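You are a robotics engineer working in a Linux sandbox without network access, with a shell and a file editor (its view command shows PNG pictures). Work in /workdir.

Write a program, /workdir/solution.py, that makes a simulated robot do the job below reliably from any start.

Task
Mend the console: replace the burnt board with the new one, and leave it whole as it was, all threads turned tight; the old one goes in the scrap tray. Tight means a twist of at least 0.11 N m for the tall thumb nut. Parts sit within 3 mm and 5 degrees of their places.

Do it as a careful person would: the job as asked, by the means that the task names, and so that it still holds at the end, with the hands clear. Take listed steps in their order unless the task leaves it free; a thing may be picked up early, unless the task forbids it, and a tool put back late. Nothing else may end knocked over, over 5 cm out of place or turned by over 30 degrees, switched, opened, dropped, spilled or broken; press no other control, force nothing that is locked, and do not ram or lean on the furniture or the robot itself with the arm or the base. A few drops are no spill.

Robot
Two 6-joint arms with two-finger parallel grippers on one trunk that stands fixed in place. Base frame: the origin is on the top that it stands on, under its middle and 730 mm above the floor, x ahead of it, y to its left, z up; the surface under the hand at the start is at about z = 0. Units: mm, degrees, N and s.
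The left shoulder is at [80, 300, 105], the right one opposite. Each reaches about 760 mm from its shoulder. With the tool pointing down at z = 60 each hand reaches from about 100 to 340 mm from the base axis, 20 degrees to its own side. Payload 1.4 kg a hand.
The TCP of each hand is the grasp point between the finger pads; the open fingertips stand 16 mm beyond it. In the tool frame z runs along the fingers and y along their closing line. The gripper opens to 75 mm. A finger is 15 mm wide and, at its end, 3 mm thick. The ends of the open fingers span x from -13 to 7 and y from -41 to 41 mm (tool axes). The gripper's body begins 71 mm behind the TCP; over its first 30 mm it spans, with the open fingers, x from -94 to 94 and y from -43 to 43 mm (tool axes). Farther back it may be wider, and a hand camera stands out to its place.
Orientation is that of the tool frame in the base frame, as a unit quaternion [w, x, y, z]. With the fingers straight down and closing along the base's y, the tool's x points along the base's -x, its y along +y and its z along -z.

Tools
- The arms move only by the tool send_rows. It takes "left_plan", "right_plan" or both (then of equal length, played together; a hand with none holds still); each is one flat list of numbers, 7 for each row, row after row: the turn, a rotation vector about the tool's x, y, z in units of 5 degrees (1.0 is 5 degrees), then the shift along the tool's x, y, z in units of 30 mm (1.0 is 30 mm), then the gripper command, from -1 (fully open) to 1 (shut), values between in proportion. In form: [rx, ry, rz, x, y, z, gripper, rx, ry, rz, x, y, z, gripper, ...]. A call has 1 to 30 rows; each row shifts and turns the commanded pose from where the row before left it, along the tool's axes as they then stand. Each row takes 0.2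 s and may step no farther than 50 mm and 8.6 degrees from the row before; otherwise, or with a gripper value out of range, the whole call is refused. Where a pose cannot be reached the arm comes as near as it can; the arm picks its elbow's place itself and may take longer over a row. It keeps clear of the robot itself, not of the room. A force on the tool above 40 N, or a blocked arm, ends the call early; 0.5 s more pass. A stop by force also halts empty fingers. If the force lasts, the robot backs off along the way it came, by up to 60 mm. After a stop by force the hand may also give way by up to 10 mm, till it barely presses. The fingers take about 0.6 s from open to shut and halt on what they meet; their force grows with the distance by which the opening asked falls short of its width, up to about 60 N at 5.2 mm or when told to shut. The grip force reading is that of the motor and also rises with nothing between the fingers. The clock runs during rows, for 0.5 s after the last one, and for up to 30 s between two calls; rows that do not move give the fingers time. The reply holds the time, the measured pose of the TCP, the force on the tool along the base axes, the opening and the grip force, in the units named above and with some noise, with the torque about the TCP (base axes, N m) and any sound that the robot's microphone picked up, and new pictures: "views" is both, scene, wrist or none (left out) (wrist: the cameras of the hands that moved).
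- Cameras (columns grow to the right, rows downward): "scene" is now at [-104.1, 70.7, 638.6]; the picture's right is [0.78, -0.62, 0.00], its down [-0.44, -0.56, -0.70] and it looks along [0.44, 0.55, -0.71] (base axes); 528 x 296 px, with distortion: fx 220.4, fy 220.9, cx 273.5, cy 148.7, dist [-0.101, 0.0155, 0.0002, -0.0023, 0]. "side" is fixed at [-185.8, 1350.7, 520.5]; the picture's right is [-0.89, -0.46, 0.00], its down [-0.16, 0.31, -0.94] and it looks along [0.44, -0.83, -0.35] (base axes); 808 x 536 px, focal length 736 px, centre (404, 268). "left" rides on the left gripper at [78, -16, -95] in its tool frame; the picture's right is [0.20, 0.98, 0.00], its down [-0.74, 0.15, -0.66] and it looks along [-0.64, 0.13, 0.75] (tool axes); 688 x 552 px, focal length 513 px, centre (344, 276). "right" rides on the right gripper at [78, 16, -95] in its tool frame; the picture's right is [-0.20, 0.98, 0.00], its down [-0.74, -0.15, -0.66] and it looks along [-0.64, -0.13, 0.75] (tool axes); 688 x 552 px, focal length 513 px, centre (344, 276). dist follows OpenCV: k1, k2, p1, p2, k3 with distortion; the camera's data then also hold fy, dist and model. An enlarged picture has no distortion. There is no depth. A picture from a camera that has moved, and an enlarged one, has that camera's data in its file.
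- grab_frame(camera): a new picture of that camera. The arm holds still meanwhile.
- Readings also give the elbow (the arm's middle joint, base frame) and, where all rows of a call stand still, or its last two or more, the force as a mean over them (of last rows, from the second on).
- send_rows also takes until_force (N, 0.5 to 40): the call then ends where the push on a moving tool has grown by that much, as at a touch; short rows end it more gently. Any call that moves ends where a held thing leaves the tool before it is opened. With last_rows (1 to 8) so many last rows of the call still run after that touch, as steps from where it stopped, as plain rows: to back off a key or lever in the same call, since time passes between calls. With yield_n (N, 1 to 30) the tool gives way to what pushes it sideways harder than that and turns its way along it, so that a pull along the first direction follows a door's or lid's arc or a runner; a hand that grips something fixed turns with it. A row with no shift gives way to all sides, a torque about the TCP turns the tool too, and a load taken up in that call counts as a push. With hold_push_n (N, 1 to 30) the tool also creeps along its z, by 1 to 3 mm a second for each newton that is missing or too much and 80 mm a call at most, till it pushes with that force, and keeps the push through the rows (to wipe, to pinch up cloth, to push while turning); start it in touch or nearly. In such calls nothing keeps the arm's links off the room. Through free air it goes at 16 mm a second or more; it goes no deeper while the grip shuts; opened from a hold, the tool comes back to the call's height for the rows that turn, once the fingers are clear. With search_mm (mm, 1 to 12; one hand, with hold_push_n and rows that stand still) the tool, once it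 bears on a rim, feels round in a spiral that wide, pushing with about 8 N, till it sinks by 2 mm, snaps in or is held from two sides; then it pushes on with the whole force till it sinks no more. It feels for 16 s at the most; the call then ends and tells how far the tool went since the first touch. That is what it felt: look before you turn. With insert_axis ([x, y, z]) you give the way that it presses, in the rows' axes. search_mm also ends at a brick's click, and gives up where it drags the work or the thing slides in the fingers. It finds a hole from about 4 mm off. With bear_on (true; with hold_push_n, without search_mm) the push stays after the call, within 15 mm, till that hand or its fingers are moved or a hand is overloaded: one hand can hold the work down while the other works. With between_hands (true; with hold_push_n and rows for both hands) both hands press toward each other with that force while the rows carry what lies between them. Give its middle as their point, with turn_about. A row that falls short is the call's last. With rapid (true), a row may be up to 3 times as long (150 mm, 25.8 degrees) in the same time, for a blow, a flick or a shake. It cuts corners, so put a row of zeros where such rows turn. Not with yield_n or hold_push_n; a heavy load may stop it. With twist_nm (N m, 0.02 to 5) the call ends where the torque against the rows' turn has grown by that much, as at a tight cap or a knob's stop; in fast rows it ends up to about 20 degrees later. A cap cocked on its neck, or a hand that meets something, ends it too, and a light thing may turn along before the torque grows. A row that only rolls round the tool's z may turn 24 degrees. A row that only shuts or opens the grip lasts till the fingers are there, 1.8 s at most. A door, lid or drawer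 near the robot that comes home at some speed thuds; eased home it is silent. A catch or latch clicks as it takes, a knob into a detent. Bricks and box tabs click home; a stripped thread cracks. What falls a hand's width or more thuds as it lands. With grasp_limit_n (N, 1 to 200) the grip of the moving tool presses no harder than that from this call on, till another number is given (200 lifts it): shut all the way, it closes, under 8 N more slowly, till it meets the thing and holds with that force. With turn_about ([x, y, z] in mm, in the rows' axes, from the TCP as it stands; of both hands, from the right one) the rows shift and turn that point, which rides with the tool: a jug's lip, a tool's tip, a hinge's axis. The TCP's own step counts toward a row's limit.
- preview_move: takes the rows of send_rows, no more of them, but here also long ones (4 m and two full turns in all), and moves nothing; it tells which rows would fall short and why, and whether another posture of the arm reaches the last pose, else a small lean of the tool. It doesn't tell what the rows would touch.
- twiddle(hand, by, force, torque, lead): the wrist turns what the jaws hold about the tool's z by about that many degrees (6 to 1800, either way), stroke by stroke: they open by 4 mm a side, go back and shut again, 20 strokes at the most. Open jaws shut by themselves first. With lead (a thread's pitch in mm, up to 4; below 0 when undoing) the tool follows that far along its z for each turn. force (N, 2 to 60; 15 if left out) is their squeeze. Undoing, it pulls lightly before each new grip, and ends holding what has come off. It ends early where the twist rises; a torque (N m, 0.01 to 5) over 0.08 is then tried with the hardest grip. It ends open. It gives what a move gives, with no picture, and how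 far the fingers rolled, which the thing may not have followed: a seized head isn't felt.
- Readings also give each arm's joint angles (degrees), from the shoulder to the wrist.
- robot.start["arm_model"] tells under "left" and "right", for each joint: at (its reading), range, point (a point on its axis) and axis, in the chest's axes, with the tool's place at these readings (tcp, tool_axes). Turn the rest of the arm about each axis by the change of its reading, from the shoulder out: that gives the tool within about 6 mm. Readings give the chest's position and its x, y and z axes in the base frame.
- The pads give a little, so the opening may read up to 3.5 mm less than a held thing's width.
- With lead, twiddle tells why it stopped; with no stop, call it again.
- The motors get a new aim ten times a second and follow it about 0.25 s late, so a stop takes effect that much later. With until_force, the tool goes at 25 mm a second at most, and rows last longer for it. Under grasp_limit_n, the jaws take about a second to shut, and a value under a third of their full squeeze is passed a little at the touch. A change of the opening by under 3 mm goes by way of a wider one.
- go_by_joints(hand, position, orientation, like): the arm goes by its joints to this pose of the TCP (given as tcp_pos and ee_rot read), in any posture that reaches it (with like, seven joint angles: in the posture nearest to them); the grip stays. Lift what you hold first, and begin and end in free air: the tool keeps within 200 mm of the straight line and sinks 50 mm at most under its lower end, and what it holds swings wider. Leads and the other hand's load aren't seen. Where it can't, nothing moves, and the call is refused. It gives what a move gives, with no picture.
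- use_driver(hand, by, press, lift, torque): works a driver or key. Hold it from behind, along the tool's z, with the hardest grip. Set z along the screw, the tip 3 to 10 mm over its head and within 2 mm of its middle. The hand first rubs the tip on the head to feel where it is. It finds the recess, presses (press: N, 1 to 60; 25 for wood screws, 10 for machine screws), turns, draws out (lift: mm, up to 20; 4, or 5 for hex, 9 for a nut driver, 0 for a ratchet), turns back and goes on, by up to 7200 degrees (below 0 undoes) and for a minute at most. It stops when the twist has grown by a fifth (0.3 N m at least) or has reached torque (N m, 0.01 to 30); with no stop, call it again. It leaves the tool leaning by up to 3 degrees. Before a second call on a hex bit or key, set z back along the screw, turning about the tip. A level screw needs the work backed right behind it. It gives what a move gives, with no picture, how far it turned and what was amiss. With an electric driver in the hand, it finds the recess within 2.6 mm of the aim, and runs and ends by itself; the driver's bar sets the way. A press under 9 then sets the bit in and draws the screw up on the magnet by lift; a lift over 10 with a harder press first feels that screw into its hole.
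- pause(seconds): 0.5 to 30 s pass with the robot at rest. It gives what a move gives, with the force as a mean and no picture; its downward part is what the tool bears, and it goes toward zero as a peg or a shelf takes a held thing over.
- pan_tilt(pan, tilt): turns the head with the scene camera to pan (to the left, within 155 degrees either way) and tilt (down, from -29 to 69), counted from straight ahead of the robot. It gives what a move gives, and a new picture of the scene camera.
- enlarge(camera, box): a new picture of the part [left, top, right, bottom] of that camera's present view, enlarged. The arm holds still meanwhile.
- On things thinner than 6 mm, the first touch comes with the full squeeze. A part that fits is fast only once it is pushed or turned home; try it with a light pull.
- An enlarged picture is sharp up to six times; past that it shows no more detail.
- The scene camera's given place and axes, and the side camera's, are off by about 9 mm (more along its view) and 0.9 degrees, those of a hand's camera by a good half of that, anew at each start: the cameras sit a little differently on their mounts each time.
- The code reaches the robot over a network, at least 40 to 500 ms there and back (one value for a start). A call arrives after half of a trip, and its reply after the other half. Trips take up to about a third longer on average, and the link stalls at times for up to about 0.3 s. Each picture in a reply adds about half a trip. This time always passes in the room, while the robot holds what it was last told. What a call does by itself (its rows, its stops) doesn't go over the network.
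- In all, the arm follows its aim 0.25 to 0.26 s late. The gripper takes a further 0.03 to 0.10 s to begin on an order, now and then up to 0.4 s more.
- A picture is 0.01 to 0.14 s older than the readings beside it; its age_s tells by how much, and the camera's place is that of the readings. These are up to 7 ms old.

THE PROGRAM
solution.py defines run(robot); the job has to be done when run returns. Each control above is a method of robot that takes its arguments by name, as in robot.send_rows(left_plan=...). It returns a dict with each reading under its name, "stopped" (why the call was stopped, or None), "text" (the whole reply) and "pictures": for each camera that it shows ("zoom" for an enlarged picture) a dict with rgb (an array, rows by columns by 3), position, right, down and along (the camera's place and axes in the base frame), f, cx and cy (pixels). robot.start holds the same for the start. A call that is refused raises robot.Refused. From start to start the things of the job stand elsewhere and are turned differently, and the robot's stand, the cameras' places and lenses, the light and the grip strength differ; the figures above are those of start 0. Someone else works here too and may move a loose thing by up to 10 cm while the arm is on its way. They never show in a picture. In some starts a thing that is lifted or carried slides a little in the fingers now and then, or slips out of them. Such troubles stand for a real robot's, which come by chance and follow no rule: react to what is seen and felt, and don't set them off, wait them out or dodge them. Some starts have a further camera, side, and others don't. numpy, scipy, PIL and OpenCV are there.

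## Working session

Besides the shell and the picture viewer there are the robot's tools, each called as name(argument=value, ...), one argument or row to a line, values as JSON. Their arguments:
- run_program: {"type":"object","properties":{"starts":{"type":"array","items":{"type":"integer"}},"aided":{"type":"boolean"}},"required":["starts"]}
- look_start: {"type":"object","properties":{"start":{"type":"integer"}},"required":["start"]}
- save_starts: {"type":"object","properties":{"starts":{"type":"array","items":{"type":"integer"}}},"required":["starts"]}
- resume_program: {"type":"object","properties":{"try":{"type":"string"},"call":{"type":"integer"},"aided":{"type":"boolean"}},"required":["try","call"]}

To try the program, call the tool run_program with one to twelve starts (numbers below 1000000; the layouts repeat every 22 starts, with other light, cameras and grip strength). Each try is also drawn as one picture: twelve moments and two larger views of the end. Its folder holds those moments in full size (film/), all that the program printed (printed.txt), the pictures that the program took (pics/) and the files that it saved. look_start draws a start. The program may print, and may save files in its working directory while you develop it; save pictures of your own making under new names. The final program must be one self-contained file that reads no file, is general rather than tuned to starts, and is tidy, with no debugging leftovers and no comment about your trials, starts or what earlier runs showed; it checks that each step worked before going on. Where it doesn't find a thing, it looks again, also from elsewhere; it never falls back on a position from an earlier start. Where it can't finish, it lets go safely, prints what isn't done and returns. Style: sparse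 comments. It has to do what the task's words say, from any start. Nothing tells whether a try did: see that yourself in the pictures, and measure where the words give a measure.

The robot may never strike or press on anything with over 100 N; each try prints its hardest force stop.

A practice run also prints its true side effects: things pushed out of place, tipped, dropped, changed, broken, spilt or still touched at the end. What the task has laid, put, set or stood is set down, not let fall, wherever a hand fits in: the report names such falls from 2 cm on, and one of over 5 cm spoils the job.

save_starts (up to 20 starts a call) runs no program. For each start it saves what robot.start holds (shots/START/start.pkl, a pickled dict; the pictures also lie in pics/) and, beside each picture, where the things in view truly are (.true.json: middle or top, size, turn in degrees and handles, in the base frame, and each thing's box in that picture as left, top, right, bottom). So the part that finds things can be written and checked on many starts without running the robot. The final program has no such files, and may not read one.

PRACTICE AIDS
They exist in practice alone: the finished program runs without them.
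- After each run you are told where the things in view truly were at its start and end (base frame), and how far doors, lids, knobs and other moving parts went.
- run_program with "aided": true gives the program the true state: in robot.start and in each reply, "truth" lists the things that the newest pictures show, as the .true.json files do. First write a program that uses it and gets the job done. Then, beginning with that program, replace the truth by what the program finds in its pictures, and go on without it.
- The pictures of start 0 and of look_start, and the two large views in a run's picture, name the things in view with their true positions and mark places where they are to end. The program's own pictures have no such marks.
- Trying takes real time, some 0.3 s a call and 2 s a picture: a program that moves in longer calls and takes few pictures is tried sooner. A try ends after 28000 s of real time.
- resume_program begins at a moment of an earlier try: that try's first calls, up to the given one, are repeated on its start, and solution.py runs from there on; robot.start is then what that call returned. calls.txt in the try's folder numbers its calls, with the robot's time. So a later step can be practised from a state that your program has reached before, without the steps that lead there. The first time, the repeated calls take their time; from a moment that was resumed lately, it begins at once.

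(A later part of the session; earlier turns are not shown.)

```bash
cd /workdir; ls; wc -l src/*
```

```text
__pycache__
pics
runs
shots
solution.py
src
start0
tools
view
   55 src/00_geo.py
  102 src/10_solids.py
  268 src/20_view.py
   68 src/30_models.py
  224 src/40_arm.py
  323 src/50_bench.py
  203 src/60_job.py
 1243 total
```

```bash
cd /workdir; cat src/00_geo.py src/10_solids.py src/30_models.py
```

```text
import cv2
import numpy as np
from scipy.linalg import eigvalsh
from scipy.ndimage import distance_transform_edt
from scipy.spatial import ConvexHull
from scipy.spatial.transform import Rotation

inv = np.linalg.inv
norm = np.linalg.norm
DOWN = np.diag([-1.0, 1.0, -1.0, 1.0])


def twist(v):
    """Transform from a shift (mm) and a rotation vector (degrees)."""
    T = np.eye(4)
    T[:3, :3] = Rotation.from_rotvec(np.radians(v[3:])).as_matrix()
    T[:3, 3] = v[:3]
    return T


def untwist(T):
    return np.r_[T[:3, 3], np.degrees(Rotation.from_matrix(T[:3, :3]).as_rotvec())]


def at(x=0.0, y=0.0, z=0.0, yaw=0.0):
    return twist(np.array([x, y, z, 0, 0, yaw], float))


def apply(T, points):
    return np.asarray(points, float) @ T[:3, :3].T + T[:3, 3]


def gap_between(A, B):
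    """Shift and turn, in base axes, that lead from pose A to pose B."""
    return np.r_[B[:3, 3] - A[:3, 3], untwist(B @ inv(A))[3:]]


def yaw_of(T):
    return np.degrees(np.arctan2(T[1, 0], T[0, 0]))


def tilt_of(T):
    return np.degrees(np.arccos(np.clip(T[2, 2], -1, 1)))


def wrap(angle):
    return (angle + 180) % 360 - 180


def level(T):
    return at(*T[:3, 3], yaw_of(T))


def lattice(*ranges):
    return np.stack(np.meshgrid(*ranges, indexing='ij'), -1).reshape(-1, len(ranges))


# Shapes and colours

# Red, green, blue in full light, and the share of that light in the deepest shadow
COLOURS = {
    'mat': (72, 95, 117, 0.2), 'wood': (195, 160, 115, 0.25), 'green': (42, 110, 60, 0.15),
    'cream': (225, 210, 185, 0.33), 'red': (165, 48, 41, 0.2), 'orange': (235, 122, 69, 0.4),
    'yellow': (243, 200, 36, 0.3), 'amber': (170, 128, 34, 0.22), 'dark': (58, 56, 55, 0.12),
    'blue': (35, 45, 105, 0.3), 'navy': (40, 42, 66, 0.4), 'grey': (110, 104, 98, 0.55),
    'brown': (70, 48, 28, 0.25), 'ochre': (190, 125, 55, 0.25),
}
NAMES = list(COLOURS)
TO_FEATURES = np.array([[0.15, 0.15, 0.15], [0.707, 0, -0.707], [-0.408, 0.816, -0.408]], np.float32)


def features(rgb):
    """A damped log brightness and two log colour ratios."""
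    return np.log(np.asarray(rgb, np.float32) + 6) @ TO_FEATURES.T


PALETTE = features([c[:3] for c in COLOURS.values()])
SHADES = features([np.outer(np.geomspace(c[3], 1.25, 6), c[:3]) for c in COLOURS.values()]).swapaxes(0, 1)


class Solid:
    """A convex body between two rings of corners."""

    def __init__(self, low, high, colour, edged=True):
        corners = np.r_[low, high]
        self.planes = np.unique(ConvexHull(corners).equations.round(6), axis=0)
        self.middle = corners.mean(0)
        self.radius = norm(corners - self.middle, axis=1).max()
        self.colour, self.corners = NAMES.index(colour), corners
        self.edges = []
        if edged:
            self.edges = [*zip(high, np.roll(high, 1, 0))]
            if norm(high[0] - low[0]) > 0.5:
                self.edges += [*zip(low, high), *zip(low, np.roll(low, 1, 0))]


def ring(x0, x1, y0, y1, z, r=0.0):
    if not r:
        return np.array([[x1, y1, z], [x0, y1, z], [x0, y0, z], [x1, y0, z]], float)
    centres = ring(x0 + r, x1 - r, y0 + r, y1 - r, z)
    angles = np.radians(np.arange(4)[:, None] * 90 + np.linspace(0, 90, 5 if r > 4 else 3))
    return (centres[:, None] + r * np.stack([np.cos(angles), np.sin(angles), 0 * angles], 2)).reshape(-1, 3)


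def circle(x, y, r, z):
    angles = np.radians(np.arange(0, 360, 15 if r > 3 else 30))
    r *= 1.006 if r > 3 else 1.023
    return np.c_[x + r * np.cos(angles), y + r * np.sin(angles), 0 * angles + z]


def box(x0, x1, y0, y1, z0, z1, colour, r=0.0, edged=True):
    return Solid(ring(x0, x1, y0, y1, z0, r), ring(x0, x1, y0, y1, z1, r), colour, edged)


def disc(x, y, r, z0, z1, colour, edged=True):
    return Solid(circle(x, y, r, z0), circle(x, y, r, z1), colour, edged)


class Shape:
    """Solids, the first of which gives the main colour, with sample points along their edges."""

    def __init__(self, solids, spacing=2.0):
        self.solids = solids
        self.corners = np.concatenate([s.corners for s in solids])
        samples = []
        for index, solid in enumerate(solids):
            for a, b in solid.edges:
                length = norm(b - a)
                if length > 0.05:
                    n = max(1, round(length / spacing))
                    along = (np.arange(n)[:, None] + 0.5) / n
                    samples.append(np.c_[a + along * (b - a), np.tile([*(b - a) / length, index], (n, 1))])
        samples = np.concatenate(samples)
        self.points, self.tangents, self.owners = samples[:, :3], samples[:, 3:6], samples[:, 6].astype(int)


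def cast(rays, placed):
    """First hits of unit rays from the camera on (shape, pose in the camera) pairs."""
    n = len(rays)
    depth, normal = np.full(n, 1e6), np.zeros((n, 3))
    colour, item, owner = np.full((3, n), -1)
    for number, (shape, pose) in enumerate(placed):
        eye, ways = inv(pose)[:3, 3], rays @ pose[:3, :3]
        for index, solid in enumerate(shape.solids):
            offset = solid.middle - eye
            near = np.flatnonzero((ways @ offset) ** 2 > offset @ offset - solid.radius ** 2)
            if not len(near):
                continue
            slope = ways[near] @ solid.planes[:, :3].T + 1e-12
            reach = -(solid.planes[:, :3] @ eye + solid.planes[:, 3]) / slope
            entries = np.where(slope < 0, reach, -1e9)
            entry = entries.max(1)
            hit = (entry < np.where(slope > 0, reach, 1e9).min(1)) & (entry > 0) & (entry < depth[near])
            near = near[hit]
            depth[near], colour[near], item[near], owner[near] = entry[hit], solid.colour, number, index
            normal[near] = solid.planes[entries[hit].argmax(1), :3] @ pose[:3, :3].T
    return depth, normal, colour, item, owner


# What the things look like, each in its own frame with z = 0 at its foot

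def finger_shape(gap):
    sections = [(16, -4.8, 0, 2.7), (-9.75, -26.6, 0.53, 7.26), (-46, -60.4, 3.15, 22.3),
                (-53, -67, 3.3, 25), (-70, -70, 3.3, 27)]
    solids = []
    for side in (-1, 1):
        rings = [ring(back, 7, side * (gap / 2 + inner), side * (gap / 2 + outer), z) for z, back, inner, outer in sections]
        solids += [Solid(rings[k + 1], rings[k], 'dark', edged=k < 2) for k in range(4)]
    return Shape(solids)


def base_shape():
    rims = [ring(-95 + d, 95 - d, -68 + d, 68 - d, z, 11.7 - d) for z in (8.55, 23.3) for d in (0, 3.2)]
    solids = [box(-95, 95, -68, 68, 0, 8.4, 'dark', 11.7), box(-93, 93, -66, 66, 1, 8.55, 'green', 11, edged=False)]
    for k in range(len(rims[0])):
        low, high = (np.array([out[k - 1], out[k], ins[k], ins[k - 1]]) for out, ins in (rims[:2], rims[2:]))
        solids.append(Solid(low, high, 'dark'))
    for s in (-1, 1):
        solids += [box(s * 50, s * 75.6, t * 62.3, t * 64.8, 8.55, 29, 'dark') for t in (-1, 1)]
        solids += [box(s * 89.3, s * 91.8, -6, 6, 8.55, 29, 'dark'),
                   box(-37.9, 37.9, 24 + s * 7.5, 24 + s * 10.7, 8.55, 21.8, 'dark'),
                   box(s * 38.3, s * 41.5, 18, 30, 8.55, 21.8, 'dark')]
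    solids += [box(-38.5, 38.5, 16.5, 31.5, 8.55, 11.9, 'dark', edged=False),
               box(-31.5, 31.5, 22.5, 25.5, 11.9, 11.92, 'amber')]
    solids += [disc(x, y, 4.5, 13.68, 13.7, 'amber') for x, y in ((-18, -28), (-62, -14), (-62, -42))]
    solids += [box(-46, -27.7, -46.1, -40.7, 8.55, 13.9, 'cream'), disc(-18, -28, 2.1, 13.7, 22, 'grey', edged=False)]
    chips = [(-68.7, -54.9, 39.1, 48.4), (55, 64.8, 43.6, 51.8), (22, 37.8, -31.2, -12.9),
             (55.9, 67.8, -16.8, -7.4), (55.9, 67.8, -38.7, -29.3), (21.5, 30.4, -50.4, -44.2)]
    return Shape(solids + [box(*chip, 8.55, 8.57, 'dark') for chip in chips])


def shell_shape():
    return Shape([box(-95, 95, -68, 68, 0, 20, 'cream', 11.5), box(-50, 50, 8, 40, 20, 33.8, 'dark'),
                  disc(62, -38, 9, 20, 20.02, 'orange')])


def cartridge_shape():
    def on_front(outline, depth, colour):
        flat = outline[:, [0, 2, 1]]
        return Solid(flat - [0, 7, 0], flat - [0, 7 + depth, 0], colour)
    return Shape([box(-38.2, 38.2, -7, 7, 0, 77.8, 'red'), on_front(ring(-31.9, 31.9, 47.4, 74.8, 0), 0.03, 'navy'),
                  on_front(circle(-20.5, 61.3, 8.6, 0), 0.06, 'yellow')])


def board_shape(burnt):
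    solids = [box(-30, 30, -20, 20, 0, 1.6, 'amber', 2.4),
              box(-26, -5.8, -14.3, 6, 1.6, 15.6, 'brown' if burnt else 'yellow', 1.5),
              box(-26.3, -5.6, -6.7, -1.45, 1.6, 15.7, 'dark'),
              disc(20, 0, 2.15, 1.6, 1.62, 'mat', edged=not burnt), disc(-24, 14, 2.25, 1.6, 1.62, 'mat', edged=not burnt)]
    for side in (-1, 1):
        sound = side > 0 or not burnt
        solids += [disc(2, 11 * side, 4.3, 1.6, 12.3, 'blue' if sound else 'dark', sound),
                   disc(2, 11 * side, 3.25, 12.3, 12.32, 'grey', sound),
                   box(15.4, 21, 14 * side - 2.2, 14 * side + 2.2, 1.6, 1.64, 'dark', edged=sound)]
    if burnt:
        solids.append(disc(8, -7, 12, 1.6, 1.61, 'brown', edged=False))
    return Shape(solids, 1.5)


def nut_shape():
    return Shape([disc(0, 0, 9.15, 13, 22, 'amber'), disc(0, 0, 5.7, 0, 13, 'amber'), disc(0, 0, 1.75, 22, 22.02, 'dark')], 1.5)


def tray_shape():
    return Shape([Solid(ring(-63, 63, -47, 47, 0, 11), ring(-65, 65, -50, 50, 22, 12), 'red')], 3)
```

```bash
cd /workdir; cat src/40_arm.py
```

```text
# Moving

JOINTS = [0, 1, 3, 4, 5, 6]
FRICTION = np.array([0.3, 1.0, 0.85, 0.7, 0.45, 0.55])
MOUNTS = {'left': [78.1, -16.4, -94.5, -34.31, -28.0, 74.72], 'right': [78.1, 16.4, -94.5, -29.46, -36.24, 96.82]}
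UP = np.array([0, 0, 1.0])


class Trouble(Exception):
    pass


def raised(T, height):
    return at(z=height) @ T


class Arm:
    """One soft arm. Its aim runs ahead of each joint by a learnt lead, and its readings are bent to match what it sees."""

    def __init__(self, robot, hand):
        self.robot, self.hand = robot, hand
        model = robot.start['arm_model'][hand]
        chest = np.array(robot.start['chest position'])
        self.zero = np.array(model['at'])[JOINTS]
        self.range = np.array(model['range'])[JOINTS].T
        self.points = np.array(model['point'])[JOINTS] + chest
        self.axes = np.array(model['axis'])[JOINTS]
        self.axes /= norm(self.axes, axis=1)[:, None]
        self.flange = at(*model['tcp'] + chest)
        self.flange[:3, :3] = Rotation.from_matrix(np.array(model['tool_axes']).T).as_matrix()
        self.leads = np.array([FRICTION, -FRICTION])
        self.bend, self.bend_doubt = np.zeros(3), 3.0
        self.opening, self.squeeze, self.held = 75.0, 200, None
        self.note(robot.start)
        self.aim, self.homed = self.q.copy(), False

    def fk(self, q, jacobian=False):
        T, axes, points = np.eye(4), [], []
        turns = Rotation.from_rotvec(self.axes * np.radians(q - self.zero)[:, None]).as_matrix()
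        for point, axis, turn in zip(self.points, self.axes, turns):
            axes.append(T[:3, :3] @ axis)
            points.append(apply(T, point))
            step = np.eye(4)
            step[:3, :3], step[:3, 3] = turn, point - turn @ point
            T = T @ step
        T = T @ self.flange
        if jacobian:
            return T, np.c_[np.radians(np.cross(axes, T[:3, 3] - np.array(points))), axes].T
        return T

    def ik(self, T, seed):
        """Joint angles for a reading; out of reach, the tool leans rather than falls short."""
        low, high = self.range + [[2], [-2]]
        q, weight = np.clip(seed, low, high), np.array([1, 1, 1, 0.3, 0.3, 0.3])
        for _ in range(40):
            now, J = self.fk(q, True)
            J, error = J * weight[:, None], gap_between(now, T) * weight
            free = np.ones(6, bool)
            for _ in range(2):
                step = np.linalg.solve((J * free).T @ (J * free) + 1e-3 * np.eye(6), (J * free).T @ error)
                free &= ~(((q <= low) & (step < 0)) | ((q >= high) & (step > 0)))
            q = np.clip(q + step * min(1, 15 / max(abs(step).max(), 1e-9)), low, high)
            if abs(step).max() < 0.003:
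                break
        return q

    def polar(self, T):
        x, y = T[:2, 3] - self.points[0, :2]
        return np.hypot(x, y), np.degrees(np.arctan2(y, x))

    def around(self, radius, bearing, z, roll=0):
        return at(*self.points[0, :2], z, bearing) @ at(radius, yaw=roll) @ DOWN

    def bent(self, T, sign=1):
        turn = twist(np.r_[0, 0, 0, sign * apply(at(yaw=self.polar(T)[1]), self.bend)])
        return at(*T[:3, 3]) @ turn @ at(*-T[:3, 3]) @ T

    def level_by(self, pose):
        """Takes the tilt out of the readings that makes this level thing look askew."""
        error = np.degrees(np.cross(pose[:3, 2], UP))
        self.bend = self.bend + apply(at(yaw=-self.polar(self.reading)[1]), error)

    @property
    def tool(self):
        return self.bent(self.reading)

    def posture(self, T):
        bearing = self.polar(T)[1]
        roll = wrap(yaw_of(T @ DOWN) - bearing)
        return self.ik(self.bent(T, -1), np.array([-bearing, 15, 95, 65, 90, roll]))

    def miss(self, T):
        return norm(gap_between(self.bent(self.fk(self.posture(T))), T))

    def note(self, reply):
        w, x, y, z = reply[self.hand + '_ee_rot']
        self.reading = at(*reply[self.hand + '_tcp_pos'])
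        self.reading[:3, :3] = Rotation.from_quat([x, y, z, w]).as_matrix()
        q = np.array(reply[self.hand + '_joint angles'])[JOINTS]
        now, J = self.fk(q, True)
        self.q = q + np.linalg.solve(J.T @ J + 0.3 * np.eye(6), J.T @ gap_between(now, self.reading))
        self.gap = reply[self.hand + '_finger_gap']
        self.force = np.array(reply.get(self.hand + '_mean force', reply[self.hand + '_ft_force']))
        self.torque = reply[self.hand + '_moment'][2]
        self.stopped, self.heard = reply.get('stopped'), reply.get('heard')

    def home(self):
        """Calibrates the hand's camera and puts the robot's aim where this program takes it to be."""
        nominal, fingers = inv(twist(np.array(MOUNTS[self.hand]))), finger_shape(self.gap)
        best = 0
        for radius in (300, 250, 200):
            T = self.around(radius, self.polar(self.reading)[1], 150)
            x, y, z, w = Rotation.from_matrix(T[:3, :3]).as_quat().tolist()
            self.note(self.robot.go_by_joints(hand=self.hand, position=T[:3, 3].tolist(), orientation=[w, x, y, z]))
            self.aim = self.ik(T, self.q)
            pose, share = locate_fingers(View(self.picture()), fingers, nominal)
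            if share > best:
                best, self.mount = share, inv(pose)
            if best > 0.85:
                break
        if best < 0.5:
            raise Trouble(f'the {self.hand} camera does not show the fingers')
        self.homed = True

    def picture(self):
        return self.robot.grab_frame(camera=self.hand)['pictures'][self.hand]

    def look(self):
        view = View(self.picture(), self.tool @ self.mount)
        view.hide(finger_shape(self.gap), inv(self.mount))
        view.hidden[-40:] = True
        return view

    def play(self, aims, rapid=False, **options):
        rows, limit = [], np.array([48, 8.4]) * (3 if rapid else 1)
        for aim in np.clip(aims, self.range[0] + 0.3, self.range[1] - 0.3):
            whole = gap_between(self.fk(self.aim), self.fk(aim))
            parts = int(1.1 * (norm(whole.reshape(2, 3), axis=1) / limit).max()) + 1
            for q in np.linspace(self.aim, aim, parts + 1)[1:]:
                step = untwist(inv(self.fk(self.aim)) @ self.fk(q))
                rows.append([*step[3:] / 5, *step[:3] / 30, 1 - self.opening / 37.5])
                self.aim = q
        for first in range(0, len(rows), 30):
            plan = {self.hand + '_plan': np.ravel(rows[first:first + 30]).tolist()}
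            self.note(self.robot.send_rows(**plan, views='none', rapid=rapid, **options))
            if self.stopped:
                self.aim = self.q.copy()
                return

    def follow(self, path, learn=0.7, rest=0, **options):
        """Runs through joint angles, leading each joint by its friction."""
        there, way, aims = self.q, np.zeros(6), []
        aim = np.clip(self.aim, self.q + self.leads[1], self.q + self.leads[0])
        for q in path:
            up, down = q > there + 0.06, q < there - 0.06
            aim = np.select([up, down], q + self.leads, aim)
            there, way = np.where(up | down, q, there), np.select([up, down], [1, -1], way)
            aims.append(aim)
        if len(aims) == 1:
            aims.insert(0, (self.aim + aim) / 2)
        self.play(aims + [aim] * rest, **options)
        self.lesson = np.clip(there - self.q, -0.8, 0.8) * np.where([way > 0, way < 0], 1, 0.4 * abs(way))
        self.learn(learn * (not self.stopped))

    def learn(self, share):
        leads = self.leads + share * self.lesson
        self.leads = np.clip(leads.mean(0), -1, 1) + np.clip((leads[0] - leads[1]) / 2, 0.5 * FRICTION, 1.4 * FRICTION) * [[1], [-1]]

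    def line(self, poses, step=30, turn=6.5):
        """Joint angles through the poses: straight over short ways, else swinging round the shoulder at an even height."""
        path, start = [], self.q
        for end in map(self.posture, poses):
            A, B = self.fk(start), self.fk(end)
            shift, swing = B[:3, 3] - A[:3, 3], end - start
            turning = max(norm(gap_between(A, B)[3:]), abs(swing[5] - swing[0]))
            count = int(max(norm(shift) / step, turning / turn)) + 1
            axes = slice(0, 3) if norm(shift[:2]) < 60 else slice(2, 3)
            for share in np.arange(1, count + 1) / count:
                T = self.fk(start + share * swing)
                T[axes, 3] = (A[:3, 3] + share * shift)[axes]
                path.append(self.ik(T, start + share * swing))
            start = end
        return path

    def go(self, *poses, step=30, **options):
        self.follow(self.line(poses, step), **options)

    def settle(self, T, within=1.0, tries=4):
        goal = self.posture(T)
        for _ in range(tries):
            error = gap_between(self.reading, self.fk(goal))
            if norm(error[:2]) < within and abs(error[2]) < 2 * within and norm(error[3:]) < within:
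                return
            self.follow([goal])

    def grip(self, opening, squeeze=None):
        options = {}
        if squeeze and squeeze != self.squeeze:
            self.squeeze = options['grasp_limit_n'] = squeeze
        self.opening = opening
        self.play([self.aim] * 2, **options)

    def relax(self):
        self.play([self.q + self.leads.mean(0)] * 2)

    def push(self, depth, step=3):
        """Aims below (above, if negative) where the tool is, and so presses with about 0.8 N for each mm it is kept from."""
        T = self.tool
        self.follow(self.line([raised(T, -depth)], step), learn=0, rest=3)
        return T[2, 3] - self.tool[2, 3]

    def touch(self, T, beyond=8, step=3):
        """Sinks toward a pose until something bears the tool; tells how far above the pose that is, or None."""
        height = self.tool[2, 3] - T[2, 3]
        while height > -beyond:
            height -= step
            self.follow([self.posture(raised(T, height))], learn=0, rest=2)
            above = self.tool[2, 3] - T[2, 3]
            if self.stopped or (above - height > 2.5 and self.force[2] > 2.5):
                return above
            self.learn(0.5 * (self.force[2] < 2))
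        return None
```

```bash
cd /workdir; cat src/50_bench.py
```

```text
# The work place

MAT_TOP = 6.0
CELLS = np.arange(-60, 561, 5.0), np.arange(-340, 801, 5.0)
LOOK_SPREAD = np.array([8, 8, 4, 1, 1, 5.0])
HAND_SPREAD = np.array([2, 1, 2, 1.5, 4, 1.5])


def on_bench(place):
    return 0 < place[0] < 540 and -300 < place[1] < 740


class Thing:
    """hold: where the TCP goes; width and squeeze: of the grip; seat: its place in the console's base."""

    def __init__(self, name, shape, hold=None, width=0, squeeze=200, seat=None):
        self.name, self.shape, self.hold, self.width, self.squeeze = name, shape, hold, width, squeeze
        self.seat = None if seat is None else at(*seat)
        self.pose, self.seated, self.spot = None, False, None
        self.radius = norm(shape.corners[:, :2], axis=1).max()
        self.height = shape.corners[:, 2].max()

    def grasp(self, flip):
        return at(*self.hold, flip) @ DOWN


class Bench:
    """Knows where the things are, and finds, picks up and sets down any of them."""

    def __init__(self, robot):
        self.robot, self.head = robot, np.array(robot.start['pictures']['scene']['position'])
        self.left, self.right = Arm(robot, 'left'), Arm(robot, 'right')
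        self.base = Thing('console', base_shape())
        self.shell = Thing('top shell', shell_shape(), (0, 24, 40), 31.5, seat=(0, 0, 24))
        self.cartridge = Thing('cartridge', cartridge_shape(), (0, 0, 68), 13.5, 40, (0, 24, 12))
        self.nut = Thing('thumb nut', nut_shape(), (0, 0, 29.5), 18.2, 30, (-18, -28, 15.6))
        self.old = Thing('burnt board', board_shape(True), (-16, -4.15, 23), 20, 40, (-38, -28, 14))
        self.new = Thing('new board', board_shape(False), (-16, -4.15, 23), 20, 40, (-38, -28, 14))
        self.tray = Thing('scrap tray', tray_shape())
        self.things = [self.base, self.shell, self.cartridge, self.nut, self.old, self.new, self.tray]
        for thing in (self.base, self.shell, self.cartridge, self.nut, self.old):
            thing.seated = True
        self.base.seat = np.eye(4)
        self.grounds = {name: np.zeros([len(c) for c in CELLS], bool) for name in ('mat', 'wood')}

    def move(self, thing, pose):
        thing.pose = pose
        for part in self.things:
            if thing.seated and part.seated:
                part.pose = pose @ inv(thing.seat) @ part.seat

    def placed(self, view, thing, pose=None):
        """The thing, and what is joined to it, as seen from a camera."""
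        pose = inv(view.pose) @ (thing.pose if pose is None else pose)
        inside = (self.nut, self.old, self.new) if self.shell.seated else ()
        mates = [t for t in self.things if thing.seated and t.seated and t is not thing and t not in inside]
        return [(thing.shape, pose)] + [(t.shape, pose @ inv(thing.seat) @ t.seat) for t in mates]

    def landmark(self, thing):
        if not thing.seated:
            return thing
        return self.shell if self.shell.seated else self.base

    def glance(self, x, y, share=0.48):
        """An enlarged view of the scene camera round a point, which also tells where the bench is bare."""
        dx, dy, dz = np.array([x, y, 0]) - self.head
        pan, tilt = np.degrees(np.arctan2(dy, dx)), min(np.degrees(np.arctan2(-dz, np.hypot(dx, dy))), 68)
        whole = self.robot.pan_tilt(pan=float(pan), tilt=float(tilt))['pictures']['scene']
        self.head, size = np.array(whole['position']), np.array(whole['rgb'].shape[1::-1])
        box = np.r_[size * (1 - share) / 2, size * (1 + share) / 2].astype(int).tolist()
        view = View(self.robot.enlarge(camera='scene', box=box)['pictures']['zoom'])
        number, shown = view.place(view.project(apply(inv(view.pose), lattice(*CELLS, [3.0]))))
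        for name, seen in self.grounds.items():
            seen |= (shown & (view.blurred(name, 3).ravel()[number] > 0.5)).reshape(seen.shape)
        return view

    def spot_in(self, view, thing):
        """The likeliest pose of a thing in a view of the scene camera, and its score."""
        z = MAT_TOP + (thing.seat[2, 3] if thing.seated else 0)
        placed, best = self.placed(view, thing, at(*view.on_level(view.centre[None], z)[0])), (None, 0)
        for start in sweep(view, placed, min(400, 2.3e5 / view.f), 180, 5):
            pose, score = fit_colours(view, along_with(placed, start), np.array([8, 8, 0.1, 0.1, 0.1, 8]))
            pose = level(view.pose @ pose)
            if score > best[1] and on_bench(pose[:3, 3]):
                best = pose, score
        return best

    def patches(self, view, thing):
        """Places on the bench that have the colours of a small thing."""
        width = int(thing.radius * view.f / 750)
        strength = sum(view.blurred(NAMES[colour], width) for colour in {s.colour for s in thing.shape.solids[:2]})
        peaks = np.argwhere((strength > 0.15) & (strength == cv2.dilate(strength, np.ones((4 * width,) * 2))))
        peaks = peaks[np.argsort(-strength[tuple(peaks.T)])]
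        return [place for place in view.on_level(peaks[:, ::-1], MAT_TOP + thing.height / 2) if on_bench(place)][:3]

    def search(self, things, points):
        """Looks from the head, with the left arm swung to one side or another, until each thing is seen well."""
        best = {thing: (None, 0.5) for thing in things}

        def weigh(view, thing):
            best[thing] = max(best[thing], self.spot_in(view, thing), key=lambda found: found[1])

        for radius, bearing in ((350, 105), (370, -10), (230, 60), (350, -70)):
            self.travel(self.left, self.left.around(radius, bearing, 135))
            for view in [self.glance(*point) for point in points]:
                for thing in things:
                    if thing.radius > 50:
                        weigh(view, thing)
                        continue
                    for place in self.patches(view, thing):
                        if best[thing][1] < 0.6:
                            weigh(self.glance(*place[:2], 0.17), thing)
            if all(score > 0.6 for _, score in best.values()):
                break
        for thing, (pose, _) in best.items():
            if pose is None:
                raise Trouble(f'the {thing.name} is nowhere to be seen')
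            self.move(thing, pose)

    def see(self, arm, thing, view=None, reach=0):
        """Fits a thing that stands level in a view of the hand; tells how far it was from where it was expected."""
        view = view or arm.look()
        if arm.held:
            view.hide(arm.held.shape, inv(arm.mount) @ arm.in_hand)
        spread = LOOK_SPREAD.copy()
        spread[3:5] = 0.2 if thing is self.nut else arm.bend_doubt
        if thing is self.tray:
            view.hide(self.cartridge.shape, inv(view.pose) @ self.cartridge.pose, 12)
            pose, share = locate_tray(view, thing.pose), 0
        else:
            pose, share = locate(view, self.placed(view, thing), spread, reach)
        if pose is None or tilt_of(view.pose @ pose) > 1 + 3 * arm.bend_doubt:
            return None
        if share > 0.7 and spread[3] > 0.2:
            arm.level_by(view.pose @ pose)
            arm.bend_doubt = 0.8
        before = thing.pose
        self.move(thing, level(arm.tool @ arm.mount @ pose))
        return norm(gap_between(before, thing.pose)[[0, 1, 5]])

    def see_held(self, arm, view):
        thing = arm.held
        pose, _ = locate(view, [(thing.shape, inv(arm.mount) @ arm.in_hand)], HAND_SPREAD)
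        if pose is not None:
            arm.in_hand = arm.mount @ pose
        return pose is not None

    def travel(self, arm, goal):
        """Up, across above everything near the way, and down."""
        start = arm.tool
        if norm(gap_between(start, goal)[[0, 1, 5]]) < 30:
            return arm.go(goal, step=15)
        way = np.array([arm.fk(q)[:2, 3] for q in np.linspace(arm.q, arm.posture(goal), 15)])
        below, radius, top = 16, 60, 50
        if arm.held:
            below, radius = apply(arm.in_hand, arm.held.shape.corners)[:, 2].max(), max(60, arm.held.radius)
        for thing in self.things:
            if thing is not arm.held and thing.pose is not None:
                if norm(way - thing.pose[:2, 3], axis=1).min() < radius + thing.radius + 60:
                    top = max(top, thing.pose[2, 3] + thing.height)
        height = max(top + below + 14, start[2, 3], goal[2, 3])
        arm.go(raised(start, height - start[2, 3]), raised(goal, height - goal[2, 3]), goal)

    def find(self, arm, thing, above):
        """Brings the hand to above(), which depends on the thing's pose, until it sees the thing where it expects it."""
        mark, searches = self.landmark(thing), 0
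        for _ in range(8):
            self.travel(arm, above())
            moved = self.see(arm, mark, reach=120 * (mark.radius < 90))
            if moved is not None and moved < 12:
                return
            if moved is None:
                searches += 1
                if searches > 2:
                    break
                self.search([mark], [mark.pose[:2, 3]])
        raise Trouble(f'the hand does not find the {mark.name}')

    def free_spot(self, thing, near, suits):
        """A bare place on the mat or the table with room round it, for which suits(pose) holds."""
        taken = np.zeros_like(self.grounds['mat'])
        cells = lattice(*CELLS, [0.0])
        for other in self.things:
            for pose in (other.pose, other.spot):
                if other is not thing and pose is not None:
                    extent = abs(other.shape.corners[:, :2]).max(0) + (50 if 70 < max(thing.height, other.height) else 12)
                    taken |= (abs(apply(inv(pose), cells)[:, :2]) < extent).all(1).reshape(taken.shape)
        half = np.maximum(abs(thing.shape.corners[:, :2]).max(0), 20)
        outline = lattice(*(np.linspace(-h, h, 7) for h in half), [0.0])
        spots, options = cells[((cells % 20) == 0).all(1)], []
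        for name, z in (('mat', MAT_TOP), ('wood', 0)):
            bare = cv2.morphologyEx(np.uint8(self.grounds[name]), cv2.MORPH_CLOSE, np.ones((3, 3)))
            room = 5 * distance_transform_edt(np.pad(bare & ~taken, 1))[1:-1, 1:-1]
            for yaw in range(0, 360, 30):
                index = ((spots[:, None] + apply(at(yaw=yaw), outline) - cells[0]) / 5).round().astype(int)
                margin = room[tuple(index[..., k].clip(0, room.shape[k] - 1) for k in (0, 1))].min(1)
                score = np.minimum(margin, 50) - 0.05 * norm(spots[:, :2] - near[:2, 3], axis=1) - 15 * (name == 'wood')
                score -= 0.03 * abs(wrap(yaw - yaw_of(near)))
                options += [(s, (*p[:2], z, yaw)) for s, p, m in zip(score, spots, margin) if m > 9]
        for _, spot in sorted(options, reverse=True):
            if suits(at(*spot)):
                return at(*spot)
        raise Trouble(f'there is no room for the {thing.name}')

    def reaches(self, arm, T, lift=25):
        radius, bearing = arm.polar(T)
        if not 150 < radius < 500 or abs(bearing) > 110 or abs(wrap(yaw_of(T @ DOWN) - bearing)) > 112:
            return False
        return arm.miss(raised(T, lift)) < 1

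    def best_flip(self, arm, thing, pose):
        bearing = arm.polar(pose @ thing.grasp(0))[1]
        return 0 if abs(wrap(yaw_of(pose) - bearing)) < 90 else 180

    def clasp(self, arm, thing, flip):
        """Shuts the fingers, which centres the thing between them; tells whether they hold it."""
        before = inv(thing.pose @ thing.grasp(flip)) @ arm.tool
        arm.grip(0, thing.squeeze)
        if abs(arm.gap - thing.width) < 3:
            arm.held, arm.in_hand = thing, inv(thing.grasp(flip) @ twist(untwist(before) * [1, 0, 1, 0, 1, 0]))
        return arm.held is thing

    def take(self, arm, thing, flip, hover=35):
        """Closes the fingers on a thing, which is still where it was."""
        def grasp():
            return thing.pose @ thing.grasp(flip)
        for _ in range(3):
            arm.opening = 75 if thing.height > 30 else 50
            self.find(arm, thing, lambda: raised(grasp(), hover))
            arm.opening = thing.width + 20
            arm.go(raised(grasp(), 14), step=8)
            arm.settle(raised(grasp(), 14), 1.5)
            moved = self.see(arm, self.landmark(thing))
            if moved is None or moved > 6:
                arm.go(raised(arm.tool, hover - 14))
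                continue
            arm.go(grasp(), step=4)
            arm.settle(grasp(), 1.2, 3)
            if self.clasp(arm, thing, flip):
                return
            arm.grip(thing.width + 20)
            arm.go(raised(arm.tool, hover), step=8)
        raise Trouble(f'the fingers do not get hold of the {thing.name}')

    def lift(self, arm, height):
        """Draws the held thing straight up, pulling harder step by step if it sticks."""
        thing, start = arm.held, arm.tool
        for pull in (8, 16, 24, 32, 42):
            arm.go(raised(start, min(pull, height + pull - 8)), step=4, learn=0)
            if arm.tool[2, 3] - start[2, 3] > 5:
                break
        else:
            raise Trouble(f'the {thing.name} does not come loose')
        thing.seated = False
        arm.go(raised(start, height), step=5)

    def release(self, arm, rise=30):
        thing = arm.held
        thing.pose = thing.pose if thing.seated else level(arm.tool @ arm.in_hand)
        arm.relax()
        arm.grip(thing.width + 16)
        arm.held = thing.spot = None
        arm.go(raised(arm.tool, rise), step=8)

    def set_down(self, arm, pose):
        thing = arm.held
        self.travel(arm, raised(pose @ inv(arm.in_hand), 25))
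        self.see_held(arm, arm.look())
        goal = pose @ inv(arm.in_hand)
        arm.go(raised(goal, 8), step=6)
        if arm.touch(goal, 15) is None:
            raise Trouble(f'nothing bears the {thing.name}')
        self.release(arm)
        self.see(arm, thing)

    def watch(self, arm, mark):
        """Measures the held thing and the part that it goes into, in one picture."""
        view = arm.look()
        if not self.see_held(arm, view) and arm.gap < arm.held.width - 4:
            raise Trouble(f'the {arm.held.name} has slipped from the fingers')
        if arm.held is not self.shell:
            self.see(arm, mark, view)

    def seat_of(self, thing):
        return self.base.pose @ thing.seat

    def off_seat(self, arm):
        return untwist(inv(self.seat_of(arm.held)) @ arm.tool @ arm.in_hand)

    def insert(self, arm, entry, tip=(0, 0, 0)):
        """Lines the held thing up above its seat, where it meets its guides at the height entry, and feels it in."""
        thing = arm.held
        mark = self.landmark(self.base)

        def goal(height, x=0.0, y=0.0):
            return self.seat_of(thing) @ at(x, y, height) @ inv(arm.in_hand)

        def off():
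            pose = inv(self.seat_of(thing)) @ arm.tool @ arm.in_hand
            return np.r_[apply(pose, tip) - tip, yaw_of(pose)]

        if thing is self.shell:
            self.find(arm, mark, lambda: goal(64, y=-90))
        else:
            self.find(arm, mark, lambda: goal(entry + 22))
        self.travel(arm, goal(entry + 22))
        self.watch(arm, mark)
        for _ in range(5):
            for height in (entry + 9, entry + 4, entry + 3, entry + 3):
                arm.go(goal(height), step=4)
                self.watch(arm, mark)
                if height < entry + 5 and norm(off()[:2]) < 0.9 and abs(off()[3]) < 1.5:
                    break
            for radius in (0, 0.8, 1.4):
                ways = np.radians(np.arange(0, 360, 45) if radius else [])
                circle = [goal(entry - 4, radius * np.cos(way), radius * np.sin(way)) for way in ways]
                arm.go(*circle, goal(entry - 4), step=2, learn=0, rest=2)
                self.watch(arm, mark)
                if off()[2] < entry - 2:
                    return
        raise Trouble(f'the {thing.name} does not go into its place')
```

```bash
cd /workdir; cat src/60_job.py; cat tools/build.sh; cat tools/lg
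```

```text
# The job

SWING, PITCH, THREAD, NUT_FOOT, TWIST = 102, 0.7, 4.2, 15.6, 0.17


class Repair(Bench):
    def survey(self):
        self.left.home()
        self.search([self.shell, self.new, self.tray], [(300, 20), (300, 420)])
        self.glance(120, 120)

    def reserve(self, thing, flip):
        thing.spot = self.free_spot(thing, thing.pose, lambda pose: self.reaches(self.left, pose @ thing.grasp(flip), 60))

    def set_aside(self, thing, height):
        arm = self.left
        flip = self.best_flip(arm, thing, thing.pose)
        if thing.spot is None:
            self.reserve(thing, flip)
        self.take(arm, thing, flip, 42)
        self.lift(arm, height)
        self.set_down(arm, thing.spot)

    def roll_flip(self, roll):
        return wrap(self.left.polar(self.nut.pose)[1] + roll - yaw_of(self.nut.pose))

    def stroke(self, axis, angle, rise=0.0, step=7.5, **options):
        """Turns the tool about the upright axis of a pose."""
        arm, start, count = self.left, inv(axis) @ self.left.tool, int(abs(angle) / step) + 1
        path = [arm.posture(axis @ at(z=share * rise, yaw=share * angle) @ start) for share in np.arange(1, count + 1) / count]
        arm.follow(path, learn=0, rapid=step > 8, **options)

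    def regrip(self, roll):
        """Lets go of the nut, swings back and takes it again."""
        arm, nut = self.left, self.nut
        arm.relax()
        arm.grip(38)
        arm.held = None
        goal = nut.pose @ nut.grasp(self.roll_flip(roll))
        arm.go(raised(arm.tool, 8), step=8, learn=0)
        arm.follow(arm.line([raised(goal, 8)], turn=18)[:-1] + [arm.posture(raised(goal, 8))] * 2, rapid=True, learn=0)
        self.see(arm, self.base)
        goal = nut.pose @ nut.grasp(self.roll_flip(roll))
        arm.go(goal, step=4)
        arm.settle(goal, 1.3, 3)
        return self.clasp(arm, nut, self.roll_flip(roll))

    def unscrew(self):
        arm, nut = self.left, self.nut
        self.take(arm, nut, self.roll_flip(-SWING))
        for _ in range(24):
            self.stroke(level(arm.tool @ arm.in_hand), 2 * SWING, 2.5)
            if -arm.push(-7) > 4:
                break
            nut.seat = raised(nut.seat, PITCH * SWING / 180)
            self.move(self.base, self.base.pose)
            if not self.regrip(-SWING):
                raise Trouble('lost')
        else:
            raise Trouble('the thumb nut does not come off')
        nut.pose = arm.tool @ arm.in_hand
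        self.lift(arm, 25)
        self.set_down(arm, self.free_spot(nut, nut.pose, lambda pose: self.reaches(arm, pose @ inv(arm.in_hand), 60)))

    def beside_tray(self):
        radius, bearing = self.left.polar(self.tray.pose)
        return self.left.around(np.clip(radius - 50, 170, 340), bearing - np.degrees(70 / radius), 135)

    def scrap(self):
        arm, old = self.left, self.old
        self.take(arm, old, self.best_flip(arm, old, old.pose))
        self.lift(arm, 30)
        self.find(arm, self.tray, self.beside_tray)
        self.set_down(arm, at(*self.tray.pose[:3, 3] + 4 * UP, arm.polar(self.tray.pose)[1] - yaw_of(inv(arm.in_hand) @ DOWN)))

    def flips(self, arm, thing, *poses):
        return [flip for flip in (180, 0) if all(self.reaches(arm, pose @ thing.grasp(flip)) for pose in poses)]

    def fetch(self, thing):
        """Takes a loose thing in the left hand so that it can go to its seat; moves it nearer or turns it first if need be."""
        for _ in range(4):
            seat = self.seat_of(thing)
            flips = self.flips(self.left, thing, thing.pose, seat)
            if flips:
                self.take(self.left, thing, flips[0])
                return self.lift(self.left, 20)
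            arm = self.left if self.flips(self.left, thing, thing.pose) else self.right
            if not arm.homed:
                arm.home()
            flip = self.best_flip(arm, thing, thing.pose)
            spot = self.free_spot(thing, thing.pose, lambda pose: self.reaches(arm, pose @ thing.grasp(flip), 60) and all(
                self.flips(self.left, thing, pose @ at(yaw=turn) @ at(y=turn), seat) for turn in (-25, 25)))
            self.take(arm, thing, flip)
            self.lift(arm, 20)
            self.set_down(arm, spot)
            if arm is self.right:
                self.travel(arm, arm.around(300, 0, 150))
        raise Trouble(f'the {thing.name} is out of reach')

    def seat_home(self, arm, press):
        """Sinks the held thing onto its seat, presses it home, and lets go."""
        thing = arm.held
        goal = self.seat_of(thing) @ inv(arm.in_hand)
        arm.go(raised(goal, -press), step=2, learn=0, rest=3)
        self.watch(arm, self.landmark(self.base))
        if abs(self.off_seat(arm)[2]) > 3:
            raise Trouble(f'the {thing.name} does not sit right')
        thing.seated, thing.pose = True, self.seat_of(thing)
        self.release(arm)
        self.misfit(arm, thing)

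    def misfit(self, arm, thing):
        view = arm.look()
        if thing is not self.shell:
            self.see(arm, self.landmark(thing), view)
        view.pose = arm.tool @ arm.mount
        pose, _ = locate(view, self.placed(view, thing), np.array([3, 3, 3, 2, 2, 3.0]))
        return None if pose is None else untwist(inv(thing.pose) @ view.pose @ pose)

    def fit_board(self):
        self.fetch(self.new)
        self.insert(self.left, 8.6, (20, 0, 0))
        self.seat_home(self.left, 4)

    def start_nut(self):
        arm, nut = self.left, self.nut
        self.take(arm, nut, wrap(arm.polar(nut.pose)[1] - yaw_of(nut.pose)))
        self.lift(arm, 20)
        nut.seat = at(*nut.seat[:2, 3], NUT_FOOT)
        turn = arm.polar(self.seat_of(nut))[1] + SWING - yaw_of(self.seat_of(nut) @ inv(arm.in_hand) @ DOWN)
        nut.seat = nut.seat @ at(yaw=turn)
        self.insert(arm, 7)

    def screw_on(self):
        arm, nut = self.left, self.nut
        turned, idle = 0.0, []
        for count in range(20):
            arm.push(3)
            axis, start = level(arm.tool @ arm.in_hand), arm.tool

            def angle():
                return (yaw_of(start @ inv(arm.tool)) + 90) % 360 - 90

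            self.stroke(axis, -2 * SWING, -4, rest=2, twist_nm=0.1)
            if not arm.stopped and count < 6:
                idle.append(arm.torque)
            if arm.stopped or arm.torque > np.median(idle) + 0.1:
                twists = [0]
                while angle() < 2 * SWING + 5 and min(twists[-2:]) < TWIST and len(twists) < 60:
                    self.stroke(axis, -5, rest=2)
                    twists.append(arm.torque - np.median(idle or [0.05]))
                if min(twists[-2:]) >= TWIST:
                    break
            if not count and -arm.push(-6) > 3.5:
                raise Trouble('not caught')
            turned += angle()
            nut.seated, nut.seat = True, at(*nut.seat[:2, 3], NUT_FOOT + max(THREAD - turned / 360 * PITCH, 0))
            self.move(self.base, self.base.pose)
            if not self.regrip(SWING):
                raise Trouble('lost')
        else:
            raise Trouble('the thumb nut does not get tight')
        self.release(arm)

    def close(self):
        arm = self.left
        self.fetch(self.shell)
        self.insert(arm, 5)
        self.seat_home(arm, 18)

    def plug(self):
        arm = self.left
        self.fetch(self.cartridge)
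        self.insert(arm, 46)
        self.seat_home(arm, 18)
        self.travel(arm, arm.around(260, 60, 160))

    def steps(self):
        return [
            ('find the parts', self.survey),
            ('plan', lambda: self.reserve(self.shell, self.best_flip(self.left, self.shell, self.shell.pose))),
            ('take the cartridge out', lambda: self.set_aside(self.cartridge, 55)),
            ('take the top shell off', lambda: self.set_aside(self.shell, 25)),
            ('undo the thumb nut', self.unscrew),
            ('put the burnt board in the scrap tray', self.scrap),
            ('fit the new board', self.fit_board),
            ('start the nut', self.start_nut),
            ('screw', self.screw_on),
            ('close the shell', self.close),
            ('put the cartridge in', self.plug),
        ]


def run(robot):
    steps = Repair(robot).steps()
    for number, (_, step) in enumerate(steps):
        try:
            step()
        except Trouble as trouble:
            print(f'Stopped: {trouble}. Not done: {", ".join(name for name, _ in steps[number:])}.')
            return
#!/bin/bash
# build.sh final | dev [first last statefile]
cd /workdir; cat src/*.py > solution.py
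if [ "$1" != final ]; then cat tools/hooks.py >> solution.py; echo "FIRST,LAST,STATE=${2:-0},${3:-99},'${4:+/workdir/runs/$4/state$2.pkl}'" >> solution.py; fi
python3 -m py_compile solution.py
#!/bin/bash
# lg run [tail-n] [exclude-regex]
grep -v "joints allow.*\]}$" /workdir/runs/$1/log.txt | grep -v "${3:-ZZZ}" | sed 's/  */ /g; s/\[ /[/g' | cut -c1-${W:-150} | tail -${2:-30}
```

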